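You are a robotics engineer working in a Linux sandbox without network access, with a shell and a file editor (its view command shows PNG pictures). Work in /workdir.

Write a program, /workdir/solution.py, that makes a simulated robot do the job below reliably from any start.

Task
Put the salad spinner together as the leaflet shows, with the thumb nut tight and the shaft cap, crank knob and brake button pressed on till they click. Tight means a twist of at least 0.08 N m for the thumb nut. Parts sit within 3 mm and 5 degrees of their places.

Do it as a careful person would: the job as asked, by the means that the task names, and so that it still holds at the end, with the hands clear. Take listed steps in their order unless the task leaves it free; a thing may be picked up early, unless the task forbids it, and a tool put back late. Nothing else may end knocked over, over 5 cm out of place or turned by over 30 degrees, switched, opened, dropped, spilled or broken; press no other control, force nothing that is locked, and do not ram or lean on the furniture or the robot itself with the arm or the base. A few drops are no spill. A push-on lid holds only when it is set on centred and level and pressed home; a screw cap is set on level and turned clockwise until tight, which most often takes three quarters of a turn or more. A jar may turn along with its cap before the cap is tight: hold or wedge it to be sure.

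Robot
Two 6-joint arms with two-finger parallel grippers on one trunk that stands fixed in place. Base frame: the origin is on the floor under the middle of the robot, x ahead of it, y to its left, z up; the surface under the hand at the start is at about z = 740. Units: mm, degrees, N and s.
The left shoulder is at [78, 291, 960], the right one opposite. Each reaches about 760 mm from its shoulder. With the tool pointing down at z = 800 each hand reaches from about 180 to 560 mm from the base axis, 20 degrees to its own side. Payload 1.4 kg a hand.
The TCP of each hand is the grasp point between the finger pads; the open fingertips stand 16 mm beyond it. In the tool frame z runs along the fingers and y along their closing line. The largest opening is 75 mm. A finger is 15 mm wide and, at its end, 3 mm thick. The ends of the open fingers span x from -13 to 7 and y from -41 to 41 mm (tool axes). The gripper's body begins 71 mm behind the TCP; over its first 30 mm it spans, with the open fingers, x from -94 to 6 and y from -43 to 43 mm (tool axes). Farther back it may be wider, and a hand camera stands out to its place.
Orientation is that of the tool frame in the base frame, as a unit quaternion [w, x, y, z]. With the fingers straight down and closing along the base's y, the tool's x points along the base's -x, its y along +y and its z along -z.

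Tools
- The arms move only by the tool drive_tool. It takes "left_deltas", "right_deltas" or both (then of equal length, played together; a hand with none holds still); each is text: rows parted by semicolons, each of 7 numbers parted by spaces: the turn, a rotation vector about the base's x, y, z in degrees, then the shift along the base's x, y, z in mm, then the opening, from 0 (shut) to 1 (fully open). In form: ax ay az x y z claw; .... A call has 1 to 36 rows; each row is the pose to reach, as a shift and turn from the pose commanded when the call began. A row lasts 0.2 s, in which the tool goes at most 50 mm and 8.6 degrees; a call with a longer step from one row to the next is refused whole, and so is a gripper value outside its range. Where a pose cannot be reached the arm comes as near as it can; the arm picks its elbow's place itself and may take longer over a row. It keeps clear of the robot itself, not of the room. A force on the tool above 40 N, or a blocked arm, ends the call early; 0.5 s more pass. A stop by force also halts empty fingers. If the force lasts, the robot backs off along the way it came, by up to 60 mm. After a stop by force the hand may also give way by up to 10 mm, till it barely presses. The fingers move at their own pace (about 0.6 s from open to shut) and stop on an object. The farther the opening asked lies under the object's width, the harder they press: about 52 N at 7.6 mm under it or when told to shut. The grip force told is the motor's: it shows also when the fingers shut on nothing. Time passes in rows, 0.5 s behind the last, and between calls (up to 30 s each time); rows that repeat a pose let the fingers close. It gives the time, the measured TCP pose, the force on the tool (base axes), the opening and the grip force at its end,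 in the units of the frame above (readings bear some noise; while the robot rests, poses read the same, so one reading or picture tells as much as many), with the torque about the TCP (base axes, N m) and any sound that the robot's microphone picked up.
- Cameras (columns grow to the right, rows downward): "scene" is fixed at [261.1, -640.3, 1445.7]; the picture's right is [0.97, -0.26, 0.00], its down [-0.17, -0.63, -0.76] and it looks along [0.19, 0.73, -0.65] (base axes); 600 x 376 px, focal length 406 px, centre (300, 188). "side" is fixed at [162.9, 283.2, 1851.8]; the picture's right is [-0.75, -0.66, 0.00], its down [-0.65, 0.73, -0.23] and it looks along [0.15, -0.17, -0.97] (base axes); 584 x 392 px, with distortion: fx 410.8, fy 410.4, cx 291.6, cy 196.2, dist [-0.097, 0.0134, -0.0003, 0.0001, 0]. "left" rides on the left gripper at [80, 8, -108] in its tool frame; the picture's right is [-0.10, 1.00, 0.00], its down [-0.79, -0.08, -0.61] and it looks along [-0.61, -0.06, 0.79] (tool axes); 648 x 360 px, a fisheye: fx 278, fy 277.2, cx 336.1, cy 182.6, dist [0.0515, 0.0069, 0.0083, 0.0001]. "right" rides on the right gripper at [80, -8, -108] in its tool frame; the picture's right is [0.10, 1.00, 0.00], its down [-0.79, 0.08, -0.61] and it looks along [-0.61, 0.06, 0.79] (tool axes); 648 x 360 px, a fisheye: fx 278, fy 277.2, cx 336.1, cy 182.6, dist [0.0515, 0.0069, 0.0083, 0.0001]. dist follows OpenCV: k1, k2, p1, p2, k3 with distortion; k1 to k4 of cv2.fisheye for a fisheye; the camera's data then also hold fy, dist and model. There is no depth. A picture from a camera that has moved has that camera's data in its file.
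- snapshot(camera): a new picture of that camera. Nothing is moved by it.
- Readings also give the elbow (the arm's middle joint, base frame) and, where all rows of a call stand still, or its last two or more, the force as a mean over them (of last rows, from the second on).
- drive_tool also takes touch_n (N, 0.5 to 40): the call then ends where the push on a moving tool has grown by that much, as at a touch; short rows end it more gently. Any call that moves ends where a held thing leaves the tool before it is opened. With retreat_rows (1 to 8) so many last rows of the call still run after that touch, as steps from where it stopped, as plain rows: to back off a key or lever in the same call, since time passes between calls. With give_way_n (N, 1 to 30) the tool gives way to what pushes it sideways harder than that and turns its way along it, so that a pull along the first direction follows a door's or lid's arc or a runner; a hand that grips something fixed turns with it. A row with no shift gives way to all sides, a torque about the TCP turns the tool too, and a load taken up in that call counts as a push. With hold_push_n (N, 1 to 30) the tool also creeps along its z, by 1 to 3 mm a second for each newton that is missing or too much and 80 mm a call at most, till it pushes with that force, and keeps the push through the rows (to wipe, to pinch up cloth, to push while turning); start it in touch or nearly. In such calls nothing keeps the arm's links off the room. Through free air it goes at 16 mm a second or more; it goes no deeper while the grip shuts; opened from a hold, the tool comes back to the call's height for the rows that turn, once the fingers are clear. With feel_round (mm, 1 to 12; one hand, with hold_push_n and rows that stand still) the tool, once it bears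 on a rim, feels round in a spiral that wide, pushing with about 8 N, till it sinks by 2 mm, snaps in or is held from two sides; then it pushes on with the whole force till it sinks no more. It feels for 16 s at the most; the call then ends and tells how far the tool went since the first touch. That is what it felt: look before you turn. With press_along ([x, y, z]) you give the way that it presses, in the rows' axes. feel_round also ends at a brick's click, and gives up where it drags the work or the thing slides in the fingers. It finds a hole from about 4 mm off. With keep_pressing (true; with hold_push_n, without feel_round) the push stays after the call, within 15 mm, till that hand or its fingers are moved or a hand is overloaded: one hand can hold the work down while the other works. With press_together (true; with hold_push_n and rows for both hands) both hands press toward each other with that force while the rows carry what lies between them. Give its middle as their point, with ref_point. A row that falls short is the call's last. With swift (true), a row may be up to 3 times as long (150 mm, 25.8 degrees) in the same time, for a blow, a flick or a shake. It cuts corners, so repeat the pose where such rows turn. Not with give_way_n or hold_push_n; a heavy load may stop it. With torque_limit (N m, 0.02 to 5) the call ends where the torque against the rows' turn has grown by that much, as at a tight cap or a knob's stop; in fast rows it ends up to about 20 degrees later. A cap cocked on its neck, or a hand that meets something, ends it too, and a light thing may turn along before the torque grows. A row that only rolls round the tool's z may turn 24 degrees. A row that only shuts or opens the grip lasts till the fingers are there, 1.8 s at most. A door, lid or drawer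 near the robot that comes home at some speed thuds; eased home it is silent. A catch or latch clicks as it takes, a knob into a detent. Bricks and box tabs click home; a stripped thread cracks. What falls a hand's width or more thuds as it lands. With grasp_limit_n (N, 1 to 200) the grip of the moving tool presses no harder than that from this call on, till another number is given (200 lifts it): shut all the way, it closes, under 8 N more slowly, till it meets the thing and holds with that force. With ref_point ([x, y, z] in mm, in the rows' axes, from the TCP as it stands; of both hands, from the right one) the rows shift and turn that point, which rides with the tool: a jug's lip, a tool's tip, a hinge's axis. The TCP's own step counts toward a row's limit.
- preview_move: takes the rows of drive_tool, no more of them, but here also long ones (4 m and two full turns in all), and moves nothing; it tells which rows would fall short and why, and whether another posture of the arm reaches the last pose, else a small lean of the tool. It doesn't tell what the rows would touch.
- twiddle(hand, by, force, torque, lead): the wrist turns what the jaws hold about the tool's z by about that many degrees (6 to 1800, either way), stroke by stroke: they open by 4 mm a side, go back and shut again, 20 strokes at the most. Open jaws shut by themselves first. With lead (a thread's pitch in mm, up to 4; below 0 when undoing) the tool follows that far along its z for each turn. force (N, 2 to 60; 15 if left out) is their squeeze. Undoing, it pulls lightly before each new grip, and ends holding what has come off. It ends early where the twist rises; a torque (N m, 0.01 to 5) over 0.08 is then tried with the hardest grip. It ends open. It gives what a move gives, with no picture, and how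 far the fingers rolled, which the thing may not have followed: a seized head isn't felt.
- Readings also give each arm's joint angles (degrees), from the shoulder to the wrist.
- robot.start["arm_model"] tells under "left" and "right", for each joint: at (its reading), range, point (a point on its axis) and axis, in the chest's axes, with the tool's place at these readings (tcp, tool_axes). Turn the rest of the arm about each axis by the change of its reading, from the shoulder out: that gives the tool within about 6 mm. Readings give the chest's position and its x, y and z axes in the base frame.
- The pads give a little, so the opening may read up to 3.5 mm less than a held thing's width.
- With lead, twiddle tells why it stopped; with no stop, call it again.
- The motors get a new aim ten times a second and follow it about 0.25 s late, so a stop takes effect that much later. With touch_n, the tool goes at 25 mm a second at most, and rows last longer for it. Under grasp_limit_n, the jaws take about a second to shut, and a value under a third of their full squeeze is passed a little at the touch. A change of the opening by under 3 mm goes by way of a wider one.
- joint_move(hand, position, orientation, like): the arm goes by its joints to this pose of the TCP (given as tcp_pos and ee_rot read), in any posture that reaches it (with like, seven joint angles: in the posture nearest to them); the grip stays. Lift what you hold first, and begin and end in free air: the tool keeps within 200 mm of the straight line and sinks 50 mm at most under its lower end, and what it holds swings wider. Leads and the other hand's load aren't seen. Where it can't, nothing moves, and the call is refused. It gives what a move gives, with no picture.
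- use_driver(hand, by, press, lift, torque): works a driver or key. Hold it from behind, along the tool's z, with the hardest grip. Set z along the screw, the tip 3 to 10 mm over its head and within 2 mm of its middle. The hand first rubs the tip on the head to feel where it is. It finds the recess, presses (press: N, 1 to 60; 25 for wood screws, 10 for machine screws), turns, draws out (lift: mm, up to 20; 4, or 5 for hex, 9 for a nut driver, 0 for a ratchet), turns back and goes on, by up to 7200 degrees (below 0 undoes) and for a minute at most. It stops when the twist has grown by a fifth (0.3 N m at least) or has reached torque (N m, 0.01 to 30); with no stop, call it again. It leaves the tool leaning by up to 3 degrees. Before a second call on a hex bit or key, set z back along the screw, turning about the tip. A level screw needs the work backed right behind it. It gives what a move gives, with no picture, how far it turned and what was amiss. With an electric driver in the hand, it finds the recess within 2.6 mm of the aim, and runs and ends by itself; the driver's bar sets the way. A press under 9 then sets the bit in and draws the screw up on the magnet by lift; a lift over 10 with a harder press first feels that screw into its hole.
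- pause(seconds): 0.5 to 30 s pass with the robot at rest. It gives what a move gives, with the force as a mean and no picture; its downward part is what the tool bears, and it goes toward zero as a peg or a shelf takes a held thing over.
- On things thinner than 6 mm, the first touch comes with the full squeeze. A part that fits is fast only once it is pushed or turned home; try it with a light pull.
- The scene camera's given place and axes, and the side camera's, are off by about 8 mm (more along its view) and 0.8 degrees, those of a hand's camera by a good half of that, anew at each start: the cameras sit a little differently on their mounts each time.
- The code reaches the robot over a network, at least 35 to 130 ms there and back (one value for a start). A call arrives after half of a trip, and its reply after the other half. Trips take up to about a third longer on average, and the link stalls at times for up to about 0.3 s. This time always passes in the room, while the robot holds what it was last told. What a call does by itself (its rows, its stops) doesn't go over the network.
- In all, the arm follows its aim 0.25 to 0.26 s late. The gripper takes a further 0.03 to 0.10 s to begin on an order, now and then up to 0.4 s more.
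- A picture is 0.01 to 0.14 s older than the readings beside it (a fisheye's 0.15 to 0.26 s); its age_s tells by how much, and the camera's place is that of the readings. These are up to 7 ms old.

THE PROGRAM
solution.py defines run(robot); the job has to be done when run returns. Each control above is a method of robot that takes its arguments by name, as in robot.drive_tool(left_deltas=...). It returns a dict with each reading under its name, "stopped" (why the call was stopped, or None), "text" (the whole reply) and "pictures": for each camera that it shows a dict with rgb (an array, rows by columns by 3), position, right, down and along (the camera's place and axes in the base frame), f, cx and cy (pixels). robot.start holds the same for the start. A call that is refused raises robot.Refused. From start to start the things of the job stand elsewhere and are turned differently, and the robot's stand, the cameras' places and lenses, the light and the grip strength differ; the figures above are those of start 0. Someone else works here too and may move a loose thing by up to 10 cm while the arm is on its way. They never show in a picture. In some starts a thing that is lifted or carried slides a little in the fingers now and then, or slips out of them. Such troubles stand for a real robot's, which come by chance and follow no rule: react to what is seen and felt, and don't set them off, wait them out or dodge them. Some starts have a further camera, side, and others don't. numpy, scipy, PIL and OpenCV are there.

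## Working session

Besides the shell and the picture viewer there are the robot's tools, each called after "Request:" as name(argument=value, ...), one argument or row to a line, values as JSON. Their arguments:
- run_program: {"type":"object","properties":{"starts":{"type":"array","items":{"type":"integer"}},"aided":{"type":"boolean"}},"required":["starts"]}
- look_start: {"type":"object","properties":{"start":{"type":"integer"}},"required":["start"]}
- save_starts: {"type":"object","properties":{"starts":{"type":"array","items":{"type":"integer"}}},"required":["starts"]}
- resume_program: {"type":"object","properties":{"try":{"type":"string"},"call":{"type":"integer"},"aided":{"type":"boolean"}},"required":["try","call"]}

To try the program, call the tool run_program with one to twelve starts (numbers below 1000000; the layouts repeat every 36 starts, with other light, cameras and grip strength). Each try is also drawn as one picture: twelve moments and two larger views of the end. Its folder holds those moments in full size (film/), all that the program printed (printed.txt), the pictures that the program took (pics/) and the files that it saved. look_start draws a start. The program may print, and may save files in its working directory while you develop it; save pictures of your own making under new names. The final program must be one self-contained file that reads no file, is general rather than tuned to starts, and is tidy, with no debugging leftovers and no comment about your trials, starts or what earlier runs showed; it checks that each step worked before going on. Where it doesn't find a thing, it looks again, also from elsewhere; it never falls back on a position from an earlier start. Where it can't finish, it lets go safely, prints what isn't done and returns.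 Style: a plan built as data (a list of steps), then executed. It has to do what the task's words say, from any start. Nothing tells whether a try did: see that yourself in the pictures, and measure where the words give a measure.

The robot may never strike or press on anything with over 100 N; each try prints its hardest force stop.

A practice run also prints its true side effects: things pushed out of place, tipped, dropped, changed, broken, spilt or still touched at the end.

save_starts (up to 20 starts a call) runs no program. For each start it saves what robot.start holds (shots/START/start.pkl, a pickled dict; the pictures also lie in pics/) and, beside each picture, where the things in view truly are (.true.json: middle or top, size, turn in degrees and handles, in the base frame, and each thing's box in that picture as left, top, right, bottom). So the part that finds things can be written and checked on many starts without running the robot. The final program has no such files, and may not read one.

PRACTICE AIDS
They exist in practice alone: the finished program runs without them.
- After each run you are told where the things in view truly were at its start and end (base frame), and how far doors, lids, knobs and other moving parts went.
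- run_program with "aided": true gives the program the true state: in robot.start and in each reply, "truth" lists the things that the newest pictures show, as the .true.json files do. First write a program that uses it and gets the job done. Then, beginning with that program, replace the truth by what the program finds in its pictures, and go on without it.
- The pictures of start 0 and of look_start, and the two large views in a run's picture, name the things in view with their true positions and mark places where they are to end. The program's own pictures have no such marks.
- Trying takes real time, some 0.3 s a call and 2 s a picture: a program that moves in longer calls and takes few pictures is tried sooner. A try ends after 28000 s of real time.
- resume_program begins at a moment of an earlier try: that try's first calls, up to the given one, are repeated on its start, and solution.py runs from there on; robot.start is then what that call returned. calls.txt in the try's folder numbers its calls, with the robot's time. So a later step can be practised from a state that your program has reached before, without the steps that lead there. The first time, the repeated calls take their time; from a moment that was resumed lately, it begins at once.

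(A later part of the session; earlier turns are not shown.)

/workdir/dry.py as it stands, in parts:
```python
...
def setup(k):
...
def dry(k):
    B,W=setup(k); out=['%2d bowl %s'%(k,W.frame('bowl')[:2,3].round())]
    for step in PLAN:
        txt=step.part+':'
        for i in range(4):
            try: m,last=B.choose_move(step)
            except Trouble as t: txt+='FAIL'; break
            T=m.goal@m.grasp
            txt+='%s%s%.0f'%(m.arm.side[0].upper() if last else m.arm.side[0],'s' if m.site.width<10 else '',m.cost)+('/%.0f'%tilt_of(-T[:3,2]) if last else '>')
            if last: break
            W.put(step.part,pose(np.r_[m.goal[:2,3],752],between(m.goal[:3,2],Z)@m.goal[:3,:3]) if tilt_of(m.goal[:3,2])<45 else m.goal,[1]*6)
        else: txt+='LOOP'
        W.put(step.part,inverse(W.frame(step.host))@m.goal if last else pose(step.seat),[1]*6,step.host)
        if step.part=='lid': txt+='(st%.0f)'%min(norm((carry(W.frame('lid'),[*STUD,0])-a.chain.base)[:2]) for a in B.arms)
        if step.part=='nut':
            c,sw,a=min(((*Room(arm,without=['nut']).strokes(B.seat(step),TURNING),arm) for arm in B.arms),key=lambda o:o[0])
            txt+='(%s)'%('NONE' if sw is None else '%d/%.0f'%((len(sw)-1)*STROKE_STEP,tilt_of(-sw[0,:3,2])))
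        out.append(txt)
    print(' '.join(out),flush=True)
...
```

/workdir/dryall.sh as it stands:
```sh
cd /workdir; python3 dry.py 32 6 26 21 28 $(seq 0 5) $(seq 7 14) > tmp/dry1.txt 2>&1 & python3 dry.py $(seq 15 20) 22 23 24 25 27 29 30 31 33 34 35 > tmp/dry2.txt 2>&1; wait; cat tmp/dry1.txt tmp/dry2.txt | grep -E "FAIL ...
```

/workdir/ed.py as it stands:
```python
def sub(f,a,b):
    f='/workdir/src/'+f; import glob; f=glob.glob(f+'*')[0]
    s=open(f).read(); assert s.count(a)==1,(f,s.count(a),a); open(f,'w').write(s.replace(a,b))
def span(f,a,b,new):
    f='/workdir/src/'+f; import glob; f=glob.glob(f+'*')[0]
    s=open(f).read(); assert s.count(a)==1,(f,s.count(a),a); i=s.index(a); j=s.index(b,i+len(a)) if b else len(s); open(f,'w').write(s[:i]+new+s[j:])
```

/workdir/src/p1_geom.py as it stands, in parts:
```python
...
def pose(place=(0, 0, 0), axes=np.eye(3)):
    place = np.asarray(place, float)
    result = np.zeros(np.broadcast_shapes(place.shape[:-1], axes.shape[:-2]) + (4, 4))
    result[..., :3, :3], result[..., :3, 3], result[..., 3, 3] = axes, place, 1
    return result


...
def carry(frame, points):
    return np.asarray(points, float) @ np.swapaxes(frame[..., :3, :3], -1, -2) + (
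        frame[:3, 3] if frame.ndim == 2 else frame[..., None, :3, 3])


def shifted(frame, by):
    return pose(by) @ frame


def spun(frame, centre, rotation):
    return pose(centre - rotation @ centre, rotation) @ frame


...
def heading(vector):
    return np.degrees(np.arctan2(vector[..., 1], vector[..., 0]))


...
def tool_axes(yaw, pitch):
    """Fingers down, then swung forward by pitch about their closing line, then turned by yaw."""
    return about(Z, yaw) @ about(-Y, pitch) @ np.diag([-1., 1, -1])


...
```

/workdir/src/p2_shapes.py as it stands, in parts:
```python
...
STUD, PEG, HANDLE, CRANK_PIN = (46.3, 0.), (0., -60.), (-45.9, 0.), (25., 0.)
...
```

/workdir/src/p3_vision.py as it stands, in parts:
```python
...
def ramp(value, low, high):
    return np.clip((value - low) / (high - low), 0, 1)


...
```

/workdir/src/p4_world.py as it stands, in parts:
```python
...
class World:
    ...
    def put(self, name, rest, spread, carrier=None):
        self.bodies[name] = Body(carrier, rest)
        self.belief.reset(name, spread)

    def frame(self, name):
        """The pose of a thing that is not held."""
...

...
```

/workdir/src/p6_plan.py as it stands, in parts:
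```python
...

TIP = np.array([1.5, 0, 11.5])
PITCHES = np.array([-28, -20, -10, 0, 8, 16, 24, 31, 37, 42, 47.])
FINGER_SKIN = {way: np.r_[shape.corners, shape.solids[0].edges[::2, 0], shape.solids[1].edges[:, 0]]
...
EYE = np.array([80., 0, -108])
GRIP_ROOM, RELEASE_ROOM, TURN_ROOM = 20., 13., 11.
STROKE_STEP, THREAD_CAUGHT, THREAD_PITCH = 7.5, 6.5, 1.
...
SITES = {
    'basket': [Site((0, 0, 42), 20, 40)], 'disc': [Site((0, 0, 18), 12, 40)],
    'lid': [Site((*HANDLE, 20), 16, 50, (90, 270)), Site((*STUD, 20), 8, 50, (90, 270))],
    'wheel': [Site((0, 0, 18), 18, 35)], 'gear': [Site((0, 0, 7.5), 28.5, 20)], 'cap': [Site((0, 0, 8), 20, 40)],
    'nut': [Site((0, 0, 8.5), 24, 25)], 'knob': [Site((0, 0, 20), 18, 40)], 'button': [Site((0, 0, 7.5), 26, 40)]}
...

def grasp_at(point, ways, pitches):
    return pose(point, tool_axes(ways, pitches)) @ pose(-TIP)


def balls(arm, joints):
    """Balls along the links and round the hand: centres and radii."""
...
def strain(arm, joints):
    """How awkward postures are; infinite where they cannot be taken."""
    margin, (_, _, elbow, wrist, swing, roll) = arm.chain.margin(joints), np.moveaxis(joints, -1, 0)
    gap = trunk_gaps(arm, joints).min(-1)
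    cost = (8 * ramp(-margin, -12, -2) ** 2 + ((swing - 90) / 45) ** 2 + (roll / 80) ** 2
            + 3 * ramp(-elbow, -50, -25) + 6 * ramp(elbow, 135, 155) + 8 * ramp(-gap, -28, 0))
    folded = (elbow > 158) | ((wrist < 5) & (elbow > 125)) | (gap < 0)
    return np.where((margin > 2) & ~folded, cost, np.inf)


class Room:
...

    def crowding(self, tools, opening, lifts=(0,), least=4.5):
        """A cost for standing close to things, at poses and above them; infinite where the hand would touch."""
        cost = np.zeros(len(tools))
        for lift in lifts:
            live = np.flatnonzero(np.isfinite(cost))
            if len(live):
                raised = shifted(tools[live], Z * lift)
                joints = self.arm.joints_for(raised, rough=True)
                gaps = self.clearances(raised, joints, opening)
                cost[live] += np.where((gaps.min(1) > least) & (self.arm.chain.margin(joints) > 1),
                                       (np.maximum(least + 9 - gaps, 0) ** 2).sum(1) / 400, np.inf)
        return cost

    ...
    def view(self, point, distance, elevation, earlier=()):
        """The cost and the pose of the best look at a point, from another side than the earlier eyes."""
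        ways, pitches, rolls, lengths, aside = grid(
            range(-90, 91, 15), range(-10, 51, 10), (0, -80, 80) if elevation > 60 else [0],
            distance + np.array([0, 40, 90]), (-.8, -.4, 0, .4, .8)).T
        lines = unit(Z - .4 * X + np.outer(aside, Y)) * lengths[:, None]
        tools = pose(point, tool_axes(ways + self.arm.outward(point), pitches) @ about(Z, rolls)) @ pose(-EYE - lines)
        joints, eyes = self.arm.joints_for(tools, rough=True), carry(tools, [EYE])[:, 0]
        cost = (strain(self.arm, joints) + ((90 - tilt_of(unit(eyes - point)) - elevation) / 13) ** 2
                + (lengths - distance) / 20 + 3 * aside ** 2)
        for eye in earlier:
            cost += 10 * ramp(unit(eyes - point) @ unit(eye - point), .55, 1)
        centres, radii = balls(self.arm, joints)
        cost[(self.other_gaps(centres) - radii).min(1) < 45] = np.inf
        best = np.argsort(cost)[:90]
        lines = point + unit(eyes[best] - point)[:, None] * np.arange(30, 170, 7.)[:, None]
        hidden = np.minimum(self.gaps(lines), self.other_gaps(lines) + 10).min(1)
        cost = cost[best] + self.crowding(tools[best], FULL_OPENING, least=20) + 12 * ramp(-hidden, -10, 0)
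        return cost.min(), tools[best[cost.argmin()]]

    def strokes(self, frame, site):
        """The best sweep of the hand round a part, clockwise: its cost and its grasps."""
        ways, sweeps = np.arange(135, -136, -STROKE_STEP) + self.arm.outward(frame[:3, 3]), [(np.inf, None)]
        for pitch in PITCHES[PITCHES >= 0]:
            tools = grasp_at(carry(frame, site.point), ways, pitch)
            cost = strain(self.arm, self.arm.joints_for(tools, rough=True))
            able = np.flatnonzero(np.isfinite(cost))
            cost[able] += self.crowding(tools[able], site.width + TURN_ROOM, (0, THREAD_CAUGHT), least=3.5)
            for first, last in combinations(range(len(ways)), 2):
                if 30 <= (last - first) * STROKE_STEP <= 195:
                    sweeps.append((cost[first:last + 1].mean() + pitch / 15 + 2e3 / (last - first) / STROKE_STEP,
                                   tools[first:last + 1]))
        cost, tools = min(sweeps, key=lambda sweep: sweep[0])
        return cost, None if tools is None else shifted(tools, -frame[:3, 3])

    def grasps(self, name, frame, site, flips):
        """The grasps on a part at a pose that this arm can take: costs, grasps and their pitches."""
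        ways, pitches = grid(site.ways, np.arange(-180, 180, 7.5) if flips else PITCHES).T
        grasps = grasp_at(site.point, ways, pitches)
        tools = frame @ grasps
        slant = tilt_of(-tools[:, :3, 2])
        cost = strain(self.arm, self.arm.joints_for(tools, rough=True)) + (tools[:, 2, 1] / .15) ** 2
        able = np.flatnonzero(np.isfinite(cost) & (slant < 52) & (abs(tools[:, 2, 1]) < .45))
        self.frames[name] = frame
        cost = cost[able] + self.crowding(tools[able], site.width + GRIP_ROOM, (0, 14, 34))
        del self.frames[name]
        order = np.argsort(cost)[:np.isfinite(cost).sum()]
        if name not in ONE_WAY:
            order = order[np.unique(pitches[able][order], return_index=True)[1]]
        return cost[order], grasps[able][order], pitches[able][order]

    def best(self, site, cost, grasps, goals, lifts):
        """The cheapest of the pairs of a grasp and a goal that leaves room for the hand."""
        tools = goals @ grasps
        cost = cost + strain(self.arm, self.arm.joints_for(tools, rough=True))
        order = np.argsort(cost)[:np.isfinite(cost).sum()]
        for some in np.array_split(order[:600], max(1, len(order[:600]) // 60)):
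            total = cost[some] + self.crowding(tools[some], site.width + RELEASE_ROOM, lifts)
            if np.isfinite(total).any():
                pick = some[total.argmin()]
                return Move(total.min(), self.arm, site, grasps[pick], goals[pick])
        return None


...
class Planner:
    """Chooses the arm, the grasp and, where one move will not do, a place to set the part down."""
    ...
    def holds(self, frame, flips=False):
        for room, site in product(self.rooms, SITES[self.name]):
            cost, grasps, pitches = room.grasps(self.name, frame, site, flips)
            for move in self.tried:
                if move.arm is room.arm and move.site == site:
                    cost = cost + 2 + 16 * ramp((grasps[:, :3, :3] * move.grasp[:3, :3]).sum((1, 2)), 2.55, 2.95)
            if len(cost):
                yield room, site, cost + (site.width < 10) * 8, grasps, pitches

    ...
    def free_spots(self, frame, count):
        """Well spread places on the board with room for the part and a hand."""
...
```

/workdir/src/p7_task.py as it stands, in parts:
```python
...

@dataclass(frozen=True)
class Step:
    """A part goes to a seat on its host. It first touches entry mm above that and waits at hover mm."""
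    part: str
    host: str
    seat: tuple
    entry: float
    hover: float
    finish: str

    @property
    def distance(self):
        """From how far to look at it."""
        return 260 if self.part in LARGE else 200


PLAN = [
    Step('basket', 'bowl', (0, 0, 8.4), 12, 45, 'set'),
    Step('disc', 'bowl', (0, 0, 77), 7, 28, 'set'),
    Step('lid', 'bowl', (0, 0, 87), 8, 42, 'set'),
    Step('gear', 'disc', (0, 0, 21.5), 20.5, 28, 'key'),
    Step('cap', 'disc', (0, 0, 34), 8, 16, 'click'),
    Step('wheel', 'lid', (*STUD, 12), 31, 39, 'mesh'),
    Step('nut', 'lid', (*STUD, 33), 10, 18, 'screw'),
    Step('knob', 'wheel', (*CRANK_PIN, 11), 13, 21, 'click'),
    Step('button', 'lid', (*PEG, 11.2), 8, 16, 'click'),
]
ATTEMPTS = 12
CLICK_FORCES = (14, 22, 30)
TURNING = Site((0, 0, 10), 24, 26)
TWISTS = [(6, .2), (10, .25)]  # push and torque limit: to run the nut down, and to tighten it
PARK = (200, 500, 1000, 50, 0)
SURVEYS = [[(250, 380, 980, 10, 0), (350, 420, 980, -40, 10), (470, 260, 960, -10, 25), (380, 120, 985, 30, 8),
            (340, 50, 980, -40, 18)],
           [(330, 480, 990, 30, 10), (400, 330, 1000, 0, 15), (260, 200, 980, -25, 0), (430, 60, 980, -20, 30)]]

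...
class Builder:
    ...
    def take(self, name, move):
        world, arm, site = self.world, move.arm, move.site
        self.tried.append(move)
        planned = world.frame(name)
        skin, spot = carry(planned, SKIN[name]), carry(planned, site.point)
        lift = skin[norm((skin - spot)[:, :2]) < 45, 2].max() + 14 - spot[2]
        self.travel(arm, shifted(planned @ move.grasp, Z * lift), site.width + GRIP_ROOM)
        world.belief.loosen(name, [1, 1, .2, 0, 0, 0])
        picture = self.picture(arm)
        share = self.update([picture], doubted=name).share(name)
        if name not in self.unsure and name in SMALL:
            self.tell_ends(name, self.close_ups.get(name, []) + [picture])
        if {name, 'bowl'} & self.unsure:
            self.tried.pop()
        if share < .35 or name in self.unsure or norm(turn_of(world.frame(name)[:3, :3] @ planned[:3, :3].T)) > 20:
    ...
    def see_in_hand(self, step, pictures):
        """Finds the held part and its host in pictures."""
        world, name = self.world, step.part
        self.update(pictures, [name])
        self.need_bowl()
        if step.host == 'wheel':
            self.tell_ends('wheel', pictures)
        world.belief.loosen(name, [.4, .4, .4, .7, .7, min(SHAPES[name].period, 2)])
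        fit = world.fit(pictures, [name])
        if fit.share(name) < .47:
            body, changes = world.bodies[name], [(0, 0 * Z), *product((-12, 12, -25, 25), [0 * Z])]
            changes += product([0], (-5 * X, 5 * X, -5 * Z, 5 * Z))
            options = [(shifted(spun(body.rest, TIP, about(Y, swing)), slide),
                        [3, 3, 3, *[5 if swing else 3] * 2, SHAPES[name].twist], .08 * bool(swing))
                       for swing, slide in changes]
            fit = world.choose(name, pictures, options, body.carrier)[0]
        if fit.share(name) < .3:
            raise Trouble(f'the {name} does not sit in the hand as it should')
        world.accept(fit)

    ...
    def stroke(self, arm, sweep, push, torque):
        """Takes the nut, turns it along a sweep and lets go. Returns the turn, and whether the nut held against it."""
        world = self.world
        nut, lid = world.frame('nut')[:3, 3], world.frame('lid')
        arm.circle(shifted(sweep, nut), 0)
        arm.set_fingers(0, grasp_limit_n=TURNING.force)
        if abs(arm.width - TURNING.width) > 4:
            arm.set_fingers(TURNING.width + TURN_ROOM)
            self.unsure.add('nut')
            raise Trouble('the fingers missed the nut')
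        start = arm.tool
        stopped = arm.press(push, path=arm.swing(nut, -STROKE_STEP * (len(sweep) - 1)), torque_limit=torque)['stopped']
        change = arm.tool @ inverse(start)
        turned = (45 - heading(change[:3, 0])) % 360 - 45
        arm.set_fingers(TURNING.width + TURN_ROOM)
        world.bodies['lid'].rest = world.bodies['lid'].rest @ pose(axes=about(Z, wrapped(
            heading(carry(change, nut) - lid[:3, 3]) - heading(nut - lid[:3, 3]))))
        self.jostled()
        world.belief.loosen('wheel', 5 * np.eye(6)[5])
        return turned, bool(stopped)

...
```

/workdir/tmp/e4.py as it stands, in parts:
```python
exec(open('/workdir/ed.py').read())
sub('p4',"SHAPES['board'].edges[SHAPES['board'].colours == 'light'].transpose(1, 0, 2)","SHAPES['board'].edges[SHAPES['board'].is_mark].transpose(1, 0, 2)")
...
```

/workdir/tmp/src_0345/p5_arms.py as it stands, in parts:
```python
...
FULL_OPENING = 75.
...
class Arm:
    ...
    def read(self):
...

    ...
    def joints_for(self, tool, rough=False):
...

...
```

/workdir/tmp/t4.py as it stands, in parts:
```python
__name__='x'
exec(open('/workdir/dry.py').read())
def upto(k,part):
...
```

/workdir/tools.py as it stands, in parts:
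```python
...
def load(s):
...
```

```bash
cd /workdir && cat > tmp/t5.py <<'E'
import pickle,glob,numpy as np
for f in sorted(glob.glob('runs/*/calls.pkl')):
    try: C=pickle.load(open(f,'rb'))
    except Exception as e: print(f,e); continue
    seen=set()
    for c in C:
        if not isinstance(c,tuple) or len(c)<4: continue
        r=c[3]
        for s in('left','right'):
            j=r.get(s+'_joint angles')
            if j is None: continue
            k=tuple(int(x/6) for x in j)
            if j[3]>115 and j[4]<15 and k not in seen: seen.add(k); print(f[5:17],c[0],s,np.round(j),r.get('stopped'))
        if r.get('stopped') and 'torque' not in str(r['stopped']): print('   STOP',f[5:17],c[0],r['stopped'],[np.round(r[s+'_joint angles']) for s in('left','right') if s+'_deltas' in c[2]])
E
python3 tmp/t5.py | cut -c1-200 | head -70; grep -l "robot's body\|robot itself" runs/*/*.txt | head -20
```

```text
022_start0/c 86 right [ 22.  25.   0. 126. -14.  98.  12.] None
022_start0/c 88 right [ 22.  24.   0. 126. -14.  98.  11.] None
022_start0/c 90 right [ 22.  29.   0. 128. -20.  98.  11.] None
022_start0/c 92 right [ 22.  22.   0. 126. -10.  98.  11.] None
022_start0/c 104 right [ 18.  31.   0. 116. -11.  94.   5.] None
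022_start0/c 105 right [ 18.  34.   0. 117. -19.  94.   5.] None
022_start0/c 107 right [ 17.  28.   0. 115. -10.  94.   4.] None
023_start0/c 86 right [ 22.  25.   0. 126. -14.  98.  12.] None
023_start0/c 88 right [ 22.  24.   0. 127. -15.  98.  11.] None
023_start0/c 90 right [ 22.  29.   0. 127. -19.  98.  12.] None
023_start0/c 92 right [ 22.  22.   0. 125.  -9.  99.  12.] None
023_start0/c 225 left [ 48.  11.   0. 138.   5.  95.  17.] None
026_start0/c 399 right [ 47.   2.   0. 122.   3.  89.   0.] None
027_start28/ 32 left [-13.  28.   0. 122.  10. 115.  61.] None
028_start28/ 41 left [ 45.  35.   0. 116. -18.  90.   4.] None
028_start28/ 42 left [ 45.  38.   0. 116. -23.  90.   4.] None
028_start28/ 43 left [ 45.  38.   0. 116. -22.  90.   4.] None
028_start28/ 44 left [ 45.  32.   0. 115. -15.  89.   4.] None
028_start4/c 40 right [-19.  20.   0. 132.  12. 108.  55.] None
028_start4/c 41 right [-19.  20.   0. 132.  11. 108.  55.] None
028_start4/c 46 right [  3.  25.   0. 121.   5.  87.  -2.] None
028_start4/c 49 right [  2.  22.   0. 119.   8.  86.  -2.] None
028_start4/c 79 right [  8.  24.   0. 122.   5.  84.  -4.] None
028_start4/c 82 right [  8.  22.   0. 120.   8.  85.  -4.] None
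029_start61/ 60 left [-26.  19.   0. 134.  11.  96.  34.] None
029_start61/ 250 right [ 43.  29.   0. 123.  -5.  54. -45.] None
029_start61/ 251 right [ 43.  33.   0. 124.  -9.  53. -45.] None
029_start61/ 264 left [ 46.  26.   0. 120.  14.  91.   0.] None
029_start61/ 266 left [ 46.  27.   0. 120.  14.  90.   0.] None
029_start61/ 268 left [ 46.  30.   0. 121.  10.  90.   0.] None
029_start61/ 269 left [ 46.  30.   0. 121.  10.  90.   0.] None
029_start61/ 273 right [ 37.  -7.   0. 126.   8.  91.   1.] None
029_start61/ 350 right [ 36. -18.   0. 133.  13.  91.   1.] None
029_start61/ 363 right [ 36. -18.   0. 133.  13.  91.   1.] None
029_start61/ 487 right [  5.  17.   0. 135.  15.  80. -39.] None
030_start104 58 left [-25.  23.   0. 122.   2.  65. -34.] None
030_start104 65 left [ -7.  26.   0. 120.   2. 126.  40.] None
030_start104 67 left [ -8.  27.   0. 120.   2. 126.  40.] None
030_start104 68 left [ -8.  33.   0. 122.  -6. 126.  40.] None
030_start104 69 left [ -8.  33.   0. 122.  -7. 126.  40.] None
030_start104 70 left [ -7.  25.   0. 119.   4. 126.  40.] None
   STOP 030_start104 110 stopped in row 14 (right hand): the held thing left the tool; the commanded pose is now the measured one [array([ 33.,  58.,   0.,  43.,  33., 107.,  21.])]
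runs/023_start0/log.txt
runs/024_start0/log.txt
runs/028_start3/log.txt
runs/028_start4/log.txt
runs/029_start61/log.txt
```

```bash
cd /workdir && python3 - <<'E'
exec(open('/workdir/ed.py').read())
sub('p6',"""+ 3 * ramp(-elbow, -50, -25) + 6 * ramp(elbow, 135, 155) + 8 * ramp(-gap, -28, 0))
    folded = (elbow > 158) | ((wrist < 5) & (elbow > 125)) | (gap < 0)""","""+ 3 * ramp(-elbow, -50, -25) + 6 * ramp(elbow - np.minimum(wrist, 0), 135, 155) + 8 * ramp(-gap, -28, 0))
    folded = (elbow - np.minimum(wrist, 0) > 158) | (gap < 0)""")
E
python3 dry.py 0 1 32; python3 tmp/t4.py | cut -c1-330
```

```text
 0 bowl [492. 162.] basket:L0/8 disc:L2/8 lid:R7/42(st497) gear:L5/0 cap:L3/16 wheel:L3/16 nut:L1/16(150/24) knob:L1/24 button:L4/24
 1 bowl [542. 112.] basket:L0/16 disc:L2/16 lid:Rs17/42(st471) gear:L4/16 cap:L4/37 wheel:L3/8 nut:L3/37(195/8) knob:L2/24 button:r8>L4/24
32 bowl [642.  62.] basket:L3/37 disc:L5/42 lid:r46>r46>r45>r45>LOOP(st672) gear:L6/42 cap:L5/42 wheel:r44>r43>r43>r43>LOOP nut:r88>r50>r43>r43>LOOP(NONE) knob:r41>r41>r41>r41>LOOP button:l11>L7/47
12 nut [ 212. -278.  740.] tilt 0 board edge 232.6 {}
   left 5 [(np.float64(0.2), 64, -110, np.float64(30.0), np.float64(7.3)), (np.float64(-0.7), 66, -125, np.float64(37.5), np.float64(6.1)), (np.float64(-0.7), 66, -110, np.float64(37.5), np.float64(4.2)), (np.float64(-1.8), 66, -125, np.float64(45.0), np.float64(2.3))] (5, 398)
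      lifts [(np.float64(0.2), 12.5), (np.float64(9.1), 11.2), (np.float64(25.1), 8.0)]
      lifts [(np.float64(-0.7), 16.1), (np.float64(8.8), 15.1), (np.float64(24.8), 12.9)]
   right 58 [(np.float64(-0.5), 20, -4, np.float64(-22.5), np.float64(4.4)), (np.float64(-0.9), 35, -65, np.float64(-7.5), np.float64(11.4)), (np.float64(-0.9), 117, 85, np.float64(-7.5), np.float64(12.9)), (np.float64(-0.9), 101, 69, np.float64(-7.5), np.float64(10.5))] (58, 398)
      lifts [(np.float64(-0.5), 39.3), (np.float64(9.6), 39.4), (np.float64(24.6), 36.8)]
      lifts [(np.float64(-0.9), 15.6), (np.float64(10.1), 16.3), (np.float64(26.1), 17.8)]
13 gear [231.  77. 750.] tilt 50 board edge 232.6 {'cap': array([49.,  3.,  2.])}
   left 17 [(np.float64(1.2), 117, -2, np.float64(-67.5), np.float64(4.5)), (np.float64(0.0), 35, 3, np.float64(-67.5), np.float64(4.9)), (np.float64(-1.0), 257, -1, np.float64(-75.0), np.float64(0.3)), (np.float64(-1.8), 19, 2, np.float64(-75.0), np.float64(0.4))] (17, 398)
      lifts [(np.float64(1.2), 34.3), (np.float64(0.7), 31.9), (np.float64(6.3), 28.3)]
      lifts [(np.float64(0.0), 47.6), (np.float64(5.2), 44.9), (np.float64(7.7), 40.9)]
   right 12 [(np.float64(1.2), 117, -2, np.float64(-67.5), np.float64(4.8)), (np.float64(0.0), 35, 3, np.float64(-67.5), np.float64(5.7)), (np.float64(-1.0), 257, -1, np.float64(-75.0), np.float64(0.7)), (np.float64(-2.2), 306, 171, np.float64(67.5), np.float64(10.6))] (12, 398)
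      lifts [(np.float64(1.2), 32.0), (np.float64(0.7), 29.9), (np.float64(6.3), 26.8)]
      lifts [(np.float64(0.0), 9.0), (np.float64(5.2), 7.1), (np.float64(7.7), 4.1)]
16 cap [271. 255. 740.] tilt 0 board edge 282.6 {}
   left 155 [(np.float64(1.5), 117, 9, np.float64(7.5), np.float64(10.2)), (np.float64(1.5), 35, -4, np.float64(7.5), np.float64(10.0)), (np.float64(0.4), 17, -19, np.float64(7.5), np.float64(9.6)), (np.float64(0.1), 117, 9, np.float64(0.0), np.float64(2.9))] (155, 398)
      lifts [(np.float64(1.5), 24.5), (np.float64(10.7), 25.3), (np.float64(25.9), 26.9)]
      lifts [(np.float64(1.5), 24.7), (np.float64(11.0), 25.5), (np.float64(25.9), 27.0)]
   right 17 [(np.float64(-2.3), 133, 55, np.float64(30.0), np.float64(3.7)), (np.float64(-2.3), 133, 70, np.float64(30.0), np.float64(0.0)), (np.float64(-2.3), 133, 100, np.float64(30.0), np.float64(1.2)), (np.float64(-2.3), 133, 85, np.float64(30.0), np.float64(0.1))] (17, 398)
      lifts [(np.float64(-2.3), 28.0), (np.float64(8.6), 27.2), (np.float64(24.6), 25.6)]
      lifts [(np.float64(-2.3), 29.9), (np.float64(8.6), 29.2), (np.float64(24.6), 27.6)]
22 gear [228. 433. 748.] tilt 39 board edge 232.6 {}
   left 26 [(np.float64(3.5), 35, 0, np.float64(-52.5), np.float64(7.0)), (np.float64(1.7), 19, 0, np.float64(-60.0), np.float64(2.0)), (np.float64(-0.3), 19, 0, np.float64(-67.5), np.float64(0.1)), (np.float64(-0.5), 20, 8, np.float64(-60.0), np.float64(3.5))] (26, 398)
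      lifts [(np.float64(3.5), 41.6), (np.float64(13.6), 42.1), (np.float64(21.3), 40.6)]
      lifts [(np.float64(1.7), 40.8), (np.float64(13.3), 38.0), (np.float64(21.2), 34.0)]
   right 0 [] (0, 398)
22 button [215. 183. 740.] tilt 0 board edge 232.6 {}
   left 76 [(np.float64(-0.4), 62, -112, np.float64(15.0), np.float64(14.4)), (np.float64(-0.7), 62, -112, np.float64(22.5), np.float64(13.4)), (np.float64(-0.8), 65, -127, np.float64(30.0), np.float64(14.5)), (np.float64(-0.9), 17, -67, np.float64(0.0), np.float64(8.0))] (76, 398)
      lifts [(np.float64(-0.4), 15.7), (np.float64(8.9), 16.7), (np.float64(26.4), 18.5)]
      lifts [(np.float64(-0.7), 14.8), (np.float64(8.4), 15.7), (np.float64(26.4), 17.5)]
   right 35 [(np.float64(-0.1), 321, 158, np.float64(30.0), np.float64(6.0)), (np.float64(-1.7), 132, 113, np.float64(15.0), np.float64(8.1)), (np.float64(-1.9), 87, 97, np.float64(15.0), np.float64(5.9)), (np.float64(-1.9), 85, 82, np.float64(15.0), np.float64(6.7))] (35, 398)
      lifts [(np.float64(-0.1), 20.7), (np.float64(-2.9), 18.6), (np.float64(-1.7), 15.4)]
      lifts [(np.float64(-1.7), 37.1), (np.float64(8.9), 35.0), (np.float64(25.6), 31.8)]
84 164
```

```bash
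cd /workdir && cat > tmp/t6.py <<'E'
__name__='x'
exec(open('/workdir/dry.py').read())
def upto(k,part):
    B,W=setup(k)
    for step in PLAN:
        if step.part==part: return B,W,step
        W.put(step.part,pose(step.seat),[1]*6,step.host)
B,W,step=upto(32,'lid')
for n in W.bodies: print(n,W.frame(n)[:3,3].round(),round(heading(W.frame(n)[:3,0])))
goals,costs=B.goals(step); pl=Planner(B.arms,'lid',[])
for room in pl.rooms:
  for site in SITES['lid']:
    for way in site.ways:
      for pitch in (37,42,47,52):
        g=grasp_at(site.point,way,pitch); T=goals@g; st=strain(room.arm,room.arm.joints_for(T,rough=True)); ok=np.flatnonzero(np.isfinite(st))
        if len(ok): cr=room.crowding(T[ok],site.width+RELEASE_ROOM,(0,step.hover)); print(room.arm.side,site.point,way,pitch,[(int(heading(goals[i,:3,0])),round(float(costs[i])),round(float(st[i]),1),round(float(c),1)) for i,c in zip(ok,cr)])
print([(round(c,1),s.round()) for c,s in pl.free_spots(W.frame('lid'),7)])
E
python3 tmp/t6.py | cut -c1-260
```

```text
bowl [642.  62. 752.] 0
basket [642.  62. 761.] 0
disc [642.  62. 829.] 0
lid [ 655. -208.  752.] -52
wheel [ 446. -133.  752.] 135
gear [504.  20. 752.] 26
cap [523. 184. 752.] 119
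nut [ 529. -378.  752.] 153
knob [ 447. -354.  752.] 172
button [426.  51. 747.] 62
board [597.  62. 752.] 0
left (-45.9, 0.0, 20) 90 37 [(-113, 9, 5.6, inf), (-98, 13, 1.2, 0.0), (-82, 17, 1.2, 0.0), (-68, 21, 3.2, inf)]
left (-45.9, 0.0, 20) 90 42 [(-127, 5, 2.7, inf), (-113, 9, 0.0, 0.0), (-98, 13, 0.0, 0.0), (-82, 17, 0.3, 0.0), (-68, 21, 0.9, 0.0)]
left (-45.9, 0.0, 20) 90 47 [(-127, 5, 0.2, 0.0), (-113, 9, 0.0, 0.0), (-98, 13, 0.0, 0.0), (-82, 17, 0.3, 0.0), (-68, 21, 0.8, 0.0), (-53, 25, 3.1, inf)]
left (-45.9, 0.0, 20) 90 52 [(-143, 3, 1.7, 0.0), (-127, 5, 0.2, 0.0), (-113, 9, 0.0, 0.0), (-98, 13, 0.1, 0.0), (-82, 17, 0.3, 0.0), (-68, 21, 0.9, 0.0), (-53, 25, 2.1, 0.0)]
left (-45.9, 0.0, 20) 270 37 [(22, 29, 4.5, inf), (37, 27, 1.3, 0.0), (52, 24, 1.1, 0.0), (66, 20, 3.5, inf)]
left (-45.9, 0.0, 20) 270 42 [(22, 29, 1.1, 0.0), (37, 27, 0.3, 0.0), (52, 24, 0.1, 0.0), (66, 20, 0.0, 0.0), (82, 17, 2.0, inf)]
left (-45.9, 0.0, 20) 270 47 [(7, 31, 4.7, inf), (22, 29, 0.8, 0.0), (37, 27, 0.3, 0.0), (52, 24, 0.1, 0.0), (66, 20, 0.0, 0.0), (82, 17, 0.2, 0.0)]
left (-45.9, 0.0, 20) 270 52 [(7, 31, 2.6, 0.0), (22, 29, 0.9, 0.0), (37, 27, 0.4, 0.0), (52, 24, 0.1, 0.0), (66, 20, 0.0, 0.0), (82, 17, 0.2, 0.0), (97, 13, 1.3, 0.0)]
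left (46.3, 0.0, 20) 90 37 [(-158, 1, 4.2, inf), (-143, 3, 1.3, 0.0), (-127, 5, 1.1, 0.0), (-113, 9, 3.5, inf)]
left (46.3, 0.0, 20) 90 42 [(-158, 1, 1.1, 0.0), (-143, 3, 0.3, 0.0), (-127, 5, 0.1, 0.0), (-113, 9, 0.0, 0.0), (-98, 13, 2.0, inf)]
left (46.3, 0.0, 20) 90 47 [(-173, 0, 4.3, inf), (-158, 1, 0.8, 0.0), (-143, 3, 0.3, 0.0), (-127, 5, 0.1, 0.0), (-113, 9, 0.0, 0.0), (-98, 13, 0.2, 0.0)]
left (46.3, 0.0, 20) 90 52 [(-173, 0, 2.5, 0.0), (-158, 1, 0.9, 0.0), (-143, 3, 0.4, 0.0), (-127, 5, 0.1, 0.0), (-113, 9, 0.0, 0.0), (-98, 13, 0.2, 0.0), (-82, 17, 1.3, 0.0)]
left (46.3, 0.0, 20) 270 37 [(66, 20, 5.6, inf), (82, 17, 1.2, 0.0), (97, 13, 1.2, 0.0), (112, 9, 3.0, inf)]
left (46.3, 0.0, 20) 270 42 [(52, 24, 2.8, inf), (66, 20, 0.0, 0.0), (82, 17, 0.0, 0.0), (97, 13, 0.3, 0.0), (112, 9, 0.9, 0.0)]
left (46.3, 0.0, 20) 270 47 [(52, 24, 0.2, 0.0), (66, 20, 0.0, 0.0), (82, 17, 0.0, 0.0), (97, 13, 0.3, 0.0), (112, 9, 0.8, 0.0), (127, 6, 3.1, inf)]
left (46.3, 0.0, 20) 270 52 [(37, 27, 1.7, 0.0), (52, 24, 0.2, 0.0), (66, 20, 0.0, 0.0), (82, 17, 0.1, 0.0), (97, 13, 0.3, 0.0), (112, 9, 0.9, 0.0), (127, 6, 2.0, 0.0)]
right (-45.9, 0.0, 20) 90 52 [(-53, 25, 0.9, 0.0), (-37, 28, 0.6, 0.0), (-23, 30, 1.9, 0.0)]
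right (-45.9, 0.0, 20) 270 52 [(82, 17, 3.5, inf), (97, 13, 0.8, 0.0), (112, 9, 0.7, 0.0), (127, 6, 3.1, inf)]
right (46.3, 0.0, 20) 90 52 [(-98, 13, 3.3, inf), (-82, 17, 0.8, 0.0), (-68, 21, 0.7, 0.0), (-53, 25, 3.2, inf)]
right (46.3, 0.0, 20) 270 52 [(127, 6, 0.9, 0.0), (142, 3, 0.6, 0.0), (157, 1, 1.9, 0.0)]
[(np.float64(3.0), array([ 623., -222.,  752.])), (np.float64(4.2), array([548., 363., 752.])), (np.float64(4.9), array([608., 333., 752.])), (np.float64(7.3), array([ 563., -252.,  752.])), (np.float64(7.6), array([ 608., -147.,  752.]))]
```

```bash
cd /workdir && python3 - <<'E'
exec(open('/workdir/ed.py').read())
sub('p6',"37, 42, 47.])","37, 42, 47, 51.])")
span('p6','@dataclass(frozen=True)\nclass Site:','@dataclass\nclass Move:','''@dataclass(frozen=True)
class Site:
    """Where a part is gripped: a point, the width there, the squeeze, and the ways to close on it.

    Tip is where the point lies between the fingers, room how much wider they open, least their gap to things.
    """
    point: tuple
    width: float
    force: float
    ways: tuple = tuple(range(0, 360, 15))
    cost: float = 0
    tip: tuple = (1.5, 0, 11.5)
    room: float = 20
    least: float = 4.5

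    def grasps(self, ways, pitches):
        return pose(self.point, tool_axes(ways, pitches)) @ pose(np.negative(self.tip))


ACROSS = (90, 270)
SITES = {
    'basket': [Site((0, 0, 42), 20, 40)], 'disc': [Site((0, 0, 18), 12, 40)],
    'lid': [Site((*HANDLE, 20), 16, 50, ACROSS), Site((HANDLE[0], 20, 21), 16, 50, ACROSS, 4),
            Site((HANDLE[0], -20, 21), 16, 50, ACROSS, 4), Site((*STUD, 20), 8, 50, ACROSS, 14),
            Site((*STUD, 20), 8, 50, tuple(range(0, 360, 30)), 30)],
    'wheel': [Site((0, 0, 18), 18, 35)], 'gear': [Site((0, 0, 7.5), 28.5, 20)], 'cap': [Site((0, 0, 8), 20, 40)],
    'nut': [Site((0, 0, 8.5), 24, 25)], 'button': [Site((0, 0, 7.5), 26, 40)],
    'knob': [Site((0, 0, 20), 18, 40), Site((0, 0, 27), 18, 45, cost=6, least=3)]}
# With the very fingertips, to get a small part out of a tight place.
PINCHES = {name: [replace(SITES[name][0], point=(0, 0, height), cost=14, tip=(ahead, 0, 12), room=13, least=1.5)
                  for ahead in (-2, 3)]
           for name, height in (('gear', 7.5), ('cap', 10), ('nut', 10.5), ('button', 8.5), ('knob', 22))}


''')
sub('p6','''def grasp_at(point, ways, pitches):
    return pose(point, tool_axes(ways, pitches)) @ pose(-TIP)


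''','')
sub('p6',"TIP = np.array([1.5, 0, 11.5])\n","")
sub('p6',"GRIP_ROOM, RELEASE_ROOM, TURN_ROOM = 20., 13., 11.","RELEASE_ROOM = 13.")
sub('p6',"tools = grasp_at(carry(frame, site.point), ways, pitch)","tools = shifted(site.grasps(ways, pitch), frame[:3, 3])")
sub('p6',"site.width + TURN_ROOM, (0, THREAD_CAUGHT), least=3.5)","site.width + site.room, (0, THREAD_CAUGHT), site.least)")
sub('p6',"grasps = grasp_at(site.point, ways, pitches)","grasps = site.grasps(ways, pitches)")
sub('p6',"(slant < 52)","(slant < 53)")
sub('p6',"self.crowding(tools[able], site.width + GRIP_ROOM, (0, 14, 34))","self.crowding(tools[able], site.width + site.room, (0, 14, 34), site.least)")
sub('p6',"site.width + RELEASE_ROOM, lifts)","site.width + RELEASE_ROOM, lifts, site.least)")
sub('p6',"def crowding(self, tools, opening, lifts=(0,), least=4.5):","def crowding(self, tools, opening, lifts, least):")
sub('p6',"self.crowding(tools[best], FULL_OPENING, least=20)","self.crowding(tools[best], FULL_OPENING, [0], 20)")
sub('p6',"product(self.rooms, SITES[self.name]):","product(self.rooms, SITES[self.name] + (PINCHES[self.name] if flips else [])):")
sub('p6',"cost + (site.width < 10) * 8, grasps","cost + site.cost, grasps")
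sub('p7',"TURNING = Site((0, 0, 10), 24, 26)","TURNING = Site((0, 0, 10), 24, 26, room=11, least=3.5)")
import re
f='/workdir/src/p7_task.py'; s=open(f).read()
s=s.replace("site.width + GRIP_ROOM","site.width + site.room").replace("TURNING.width + TURN_ROOM","TURNING.width + TURNING.room").replace("spun(body.rest, TIP, about","spun(body.rest, np.array(self.tried[-1].site.tip), about")
open(f,'w').write(s)
E
grep -n "import" src/p1_geom.py; grep -n "TIP\|GRIP_ROOM\|TURN_ROOM\|grasp_at" src/p*.py src/dev.py dry.py; sed -n 1,100p src/p1_geom.py
```

```text
6:import math
7:import re
8:from contextlib import suppress
9:from dataclasses import dataclass, field
10:from functools import partial
11:from itertools import combinations, cycle, product
13:import cv2
14:import numpy as np
15:from scipy.spatial import ConvexHull
16:from scipy.spatial.transform import Rotation
"""Puts the salad spinner together with two arms and their hand cameras.

The parts are known by their shapes. Their places, and the errors of the arms' readings, are
estimated together from the outlines in the pictures. Units: mm, degrees, N.
"""
import math
import re
from contextlib import suppress
from dataclasses import dataclass, field
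from functools import partial
from itertools import combinations, cycle, product

import cv2
import numpy as np
from scipy.spatial import ConvexHull
from scipy.spatial.transform import Rotation

X, Y, Z = np.eye(3)
TABLE_TOP, BOARD_TOP = 740., 752.


class Trouble(Exception):
    """A step did not work out; it may be tried again."""


# ---------------------------------------------------------------- geometry

def norm(v):
    return np.linalg.norm(v, axis=-1)


def unit(v):
    return v / (norm(v)[..., None] + 1e-12)


def turn(vector):
    vector = np.array(vector, float)
    return Rotation.from_rotvec(vector.reshape(-1, 3), degrees=True).as_matrix().reshape(vector.shape + (3,))


def turn_of(matrix):
    return Rotation.from_matrix(matrix).as_rotvec(degrees=True)


def about(axis, degrees):
    return turn(np.asarray(degrees, float)[..., None] * axis)


def pose(place=(0, 0, 0), axes=np.eye(3)):
    place = np.asarray(place, float)
    result = np.zeros(np.broadcast_shapes(place.shape[:-1], axes.shape[:-2]) + (4, 4))
    result[..., :3, :3], result[..., :3, 3], result[..., 3, 3] = axes, place, 1
    return result


def inverse(frame):
    return np.linalg.inv(frame)


def carry(frame, points):
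    return np.asarray(points, float) @ np.swapaxes(frame[..., :3, :3], -1, -2) + (
        frame[:3, 3] if frame.ndim == 2 else frame[..., None, :3, 3])


def shifted(frame, by):
    return pose(by) @ frame


def spun(frame, centre, rotation):
    return pose(centre - rotation @ centre, rotation) @ frame


def tilt_of(axis):
    return np.degrees(np.arccos(np.clip(axis[..., 2], -1, 1)))


def heading(vector):
    return np.degrees(np.arctan2(vector[..., 1], vector[..., 0]))


def wrapped(degrees, period=360):
    return (degrees + period / 2) % period - period / 2


def between(one, other):
    """The shortest turn from one direction to another."""
    hinge = np.cross(one, other)
    return about(unit(hinge), np.degrees(np.arctan2(norm(hinge), one @ other)))


def tool_axes(yaw, pitch):
    """Fingers down, then swung forward by pitch about their closing line, then turned by yaw."""
    return about(Z, yaw) @ about(-Y, pitch) @ np.diag([-1., 1, -1])


def ring(radius, count, height=0., phase=0.):
    angle = (np.arange(count) + phase) * 2 * np.pi / count
    return np.c_[radius * np.cos(angle), radius * np.sin(angle), np.full(count, float(height))]
```

```bash
cd /workdir && sed -i 's/^from dataclasses import dataclass, field$/from dataclasses import dataclass, field, replace/' src/p1_geom.py && sed -i "s/'s' if m.site.width<10 else ''/'*%d*'%m.site.cost if m.site.cost else ''/" dry.py && sed -i 's/"FAIL|LOOP|NONE|>|Rs|Ls|rror"/"FAIL|LOOP|NONE|>|\\*|rror"/' dryall.sh && time bash dryall.sh | cut -c1-230
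```

```text
32 bowl [642.  62.] basket:L3/37 disc:L5/42 lid:R*4*33/51(st662) gear:L7/42 cap:L5/42 wheel:L7/51 nut:r*14*30>L6/51(60/51) knob:R10/51 button:R16/37
26 bowl [642. 112.] basket:L2/37 disc:L3/37 lid:r22>L11/47(st597) gear:L6/37 cap:L7/37 wheel:R11/51 nut:R13/51(105/47) knob:L*6*12/47 button:L6/31
21 bowl [592. 112.] basket:L1/24 disc:L3/31 lid:r18>L10/47(st540) gear:L5/31 cap:L4/31 wheel:L4/24 nut:R5/42(135/37) knob:R*6*12/42 button:L4/16
28 bowl [592.  12.] basket:L2/37 disc:L5/37 lid:R15/47(st600) gear:L6/37 cap:L5/37 wheel:R5/37 nut:l10>R3/37(105/51) knob:R2/31 button:l90>l11>L4/31
 1 bowl [542. 112.] basket:L0/16 disc:L2/16 lid:R*14*23/42(st471) gear:L4/16 cap:L4/37 wheel:L3/8 nut:L3/37(195/8) knob:L2/24 button:r8>L4/24
 2 bowl [492.  12.] basket:L0/16 disc:L2/16 lid:R5/31(st512) gear:L4/24 cap:R7/31 wheel:L4/24 nut:r84>r10>R2/24(150/31) knob:R4/31 button:L9/8
 3 bowl [492.  12.] basket:L0/16 disc:L2/16 lid:R5/31(st512) gear:r26>R4/24 cap:L4/16 wheel:R10/20 nut:R2/24(150/31) knob:L2/31 button:R3/16
 7 bowl [492.  12.] basket:L0/16 disc:L2/16 lid:R4/24(st473) gear:L4/24 cap:R3/24 wheel:R3/24 nut:r11>L2/16(195/8) knob:R2/16 button:L5/31
 9 bowl [492.  12.] basket:L0/16 disc:L2/16 lid:R4/24(st473) gear:L4/24 cap:r14>R3/24 wheel:L8/31 nut:L2/31(195/8) knob:R1/16 button:L4/24
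11 bowl [542. 112.] basket:L0/16 disc:L2/16 lid:R13/42(st557) gear:L4/24 cap:r*14*38>L3/24 wheel:L6/31 nut:L3/31(135/51) knob:L8/47 button:L3/16
12 bowl [442. 112.] basket:L0/8 disc:L2/8 lid:R3/24(st472) gear:L4/8 cap:R4/31 wheel:L4/8 nut:l*14*22>L1/16(195/8) knob:L5/47 button:L4/0
13 bowl [442.  12.] basket:L0/8 disc:L2/8 lid:R2/16(st432) gear:r*14*40>L3/16 cap:R3/16 wheel:R3/16 nut:R3/16(195/8) knob:L1/24 button:L5/31
15 bowl [542. 112.] basket:L0/16 disc:L2/16 lid:R17/47(st550) gear:L3/24 cap:L3/24 wheel:L5/31 nut:L3/31(135/47) knob:L*6*9/37 button:L3/16
16 bowl [492. 112.] basket:L0/8 disc:L2/8 lid:L6/47(st474) gear:L4/16 cap:l*14*20>L3/16 wheel:L3/16 nut:L4/16(195/8) knob:L1/16 button:L3/16
17 bowl [542.  62.] basket:L1/24 disc:L2/24 lid:R6/42(st492) gear:L9/24 cap:L4/31 wheel:L2/16 nut:L2/31(150/16) knob:R*6*13/42 button:L4/24
19 bowl [492. -38.] basket:L1/24 disc:L2/24 lid:R5/24(st480) gear:R3/16 cap:R2/16 wheel:R3/16 nut:R2/16(165/16) knob:R1/16 button:r10>L4/24
20 bowl [542.  12.] basket:L1/24 disc:L3/31 lid:R9/37(st556) gear:R4/31 cap:R15/37 wheel:R6/24 nut:r92>r15>R2/31(135/47) knob:R1/24 button:L4/16
22 bowl [442. 162.] basket:L0/8 disc:L2/8 lid:L3/16(st418) gear:l*14*32>L4/16 cap:R4/37 wheel:L3/16 nut:L1/8(195/0) knob:L2/31 button:FAIL
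25 bowl [492.  12.] basket:L0/16 disc:L3/16 lid:R5/31(st512) gear:R11/47 cap:l86>l11>L3/24 wheel:R8/16 nut:L2/31(150/31) knob:R1/16 button:L3/16
31 bowl [542.  12.] basket:L1/24 disc:L3/31 lid:R7/37(st515) gear:L5/31 cap:L4/31 wheel:R4/31 nut:r*14*39>L2/24(150/31) knob:L4/37 button:R7/42
33 bowl [492.  12.] basket:L0/16 disc:L2/16 lid:R5/31(st512) gear:l13>R4/24 cap:L3/24 wheel:R3/16 nut:R14/10(150/31) knob:L5/42 button:R6/16
35 bowl [542. 112.] basket:L0/16 disc:L2/16 lid:L6/42(st494) gear:L4/16 cap:L3/24 wheel:L3/16 nut:L2/24(150/24) knob:R*6*11/42 button:L3/8
real	1m54.477s
user	3m41.533s
sys	0m2.779s
```

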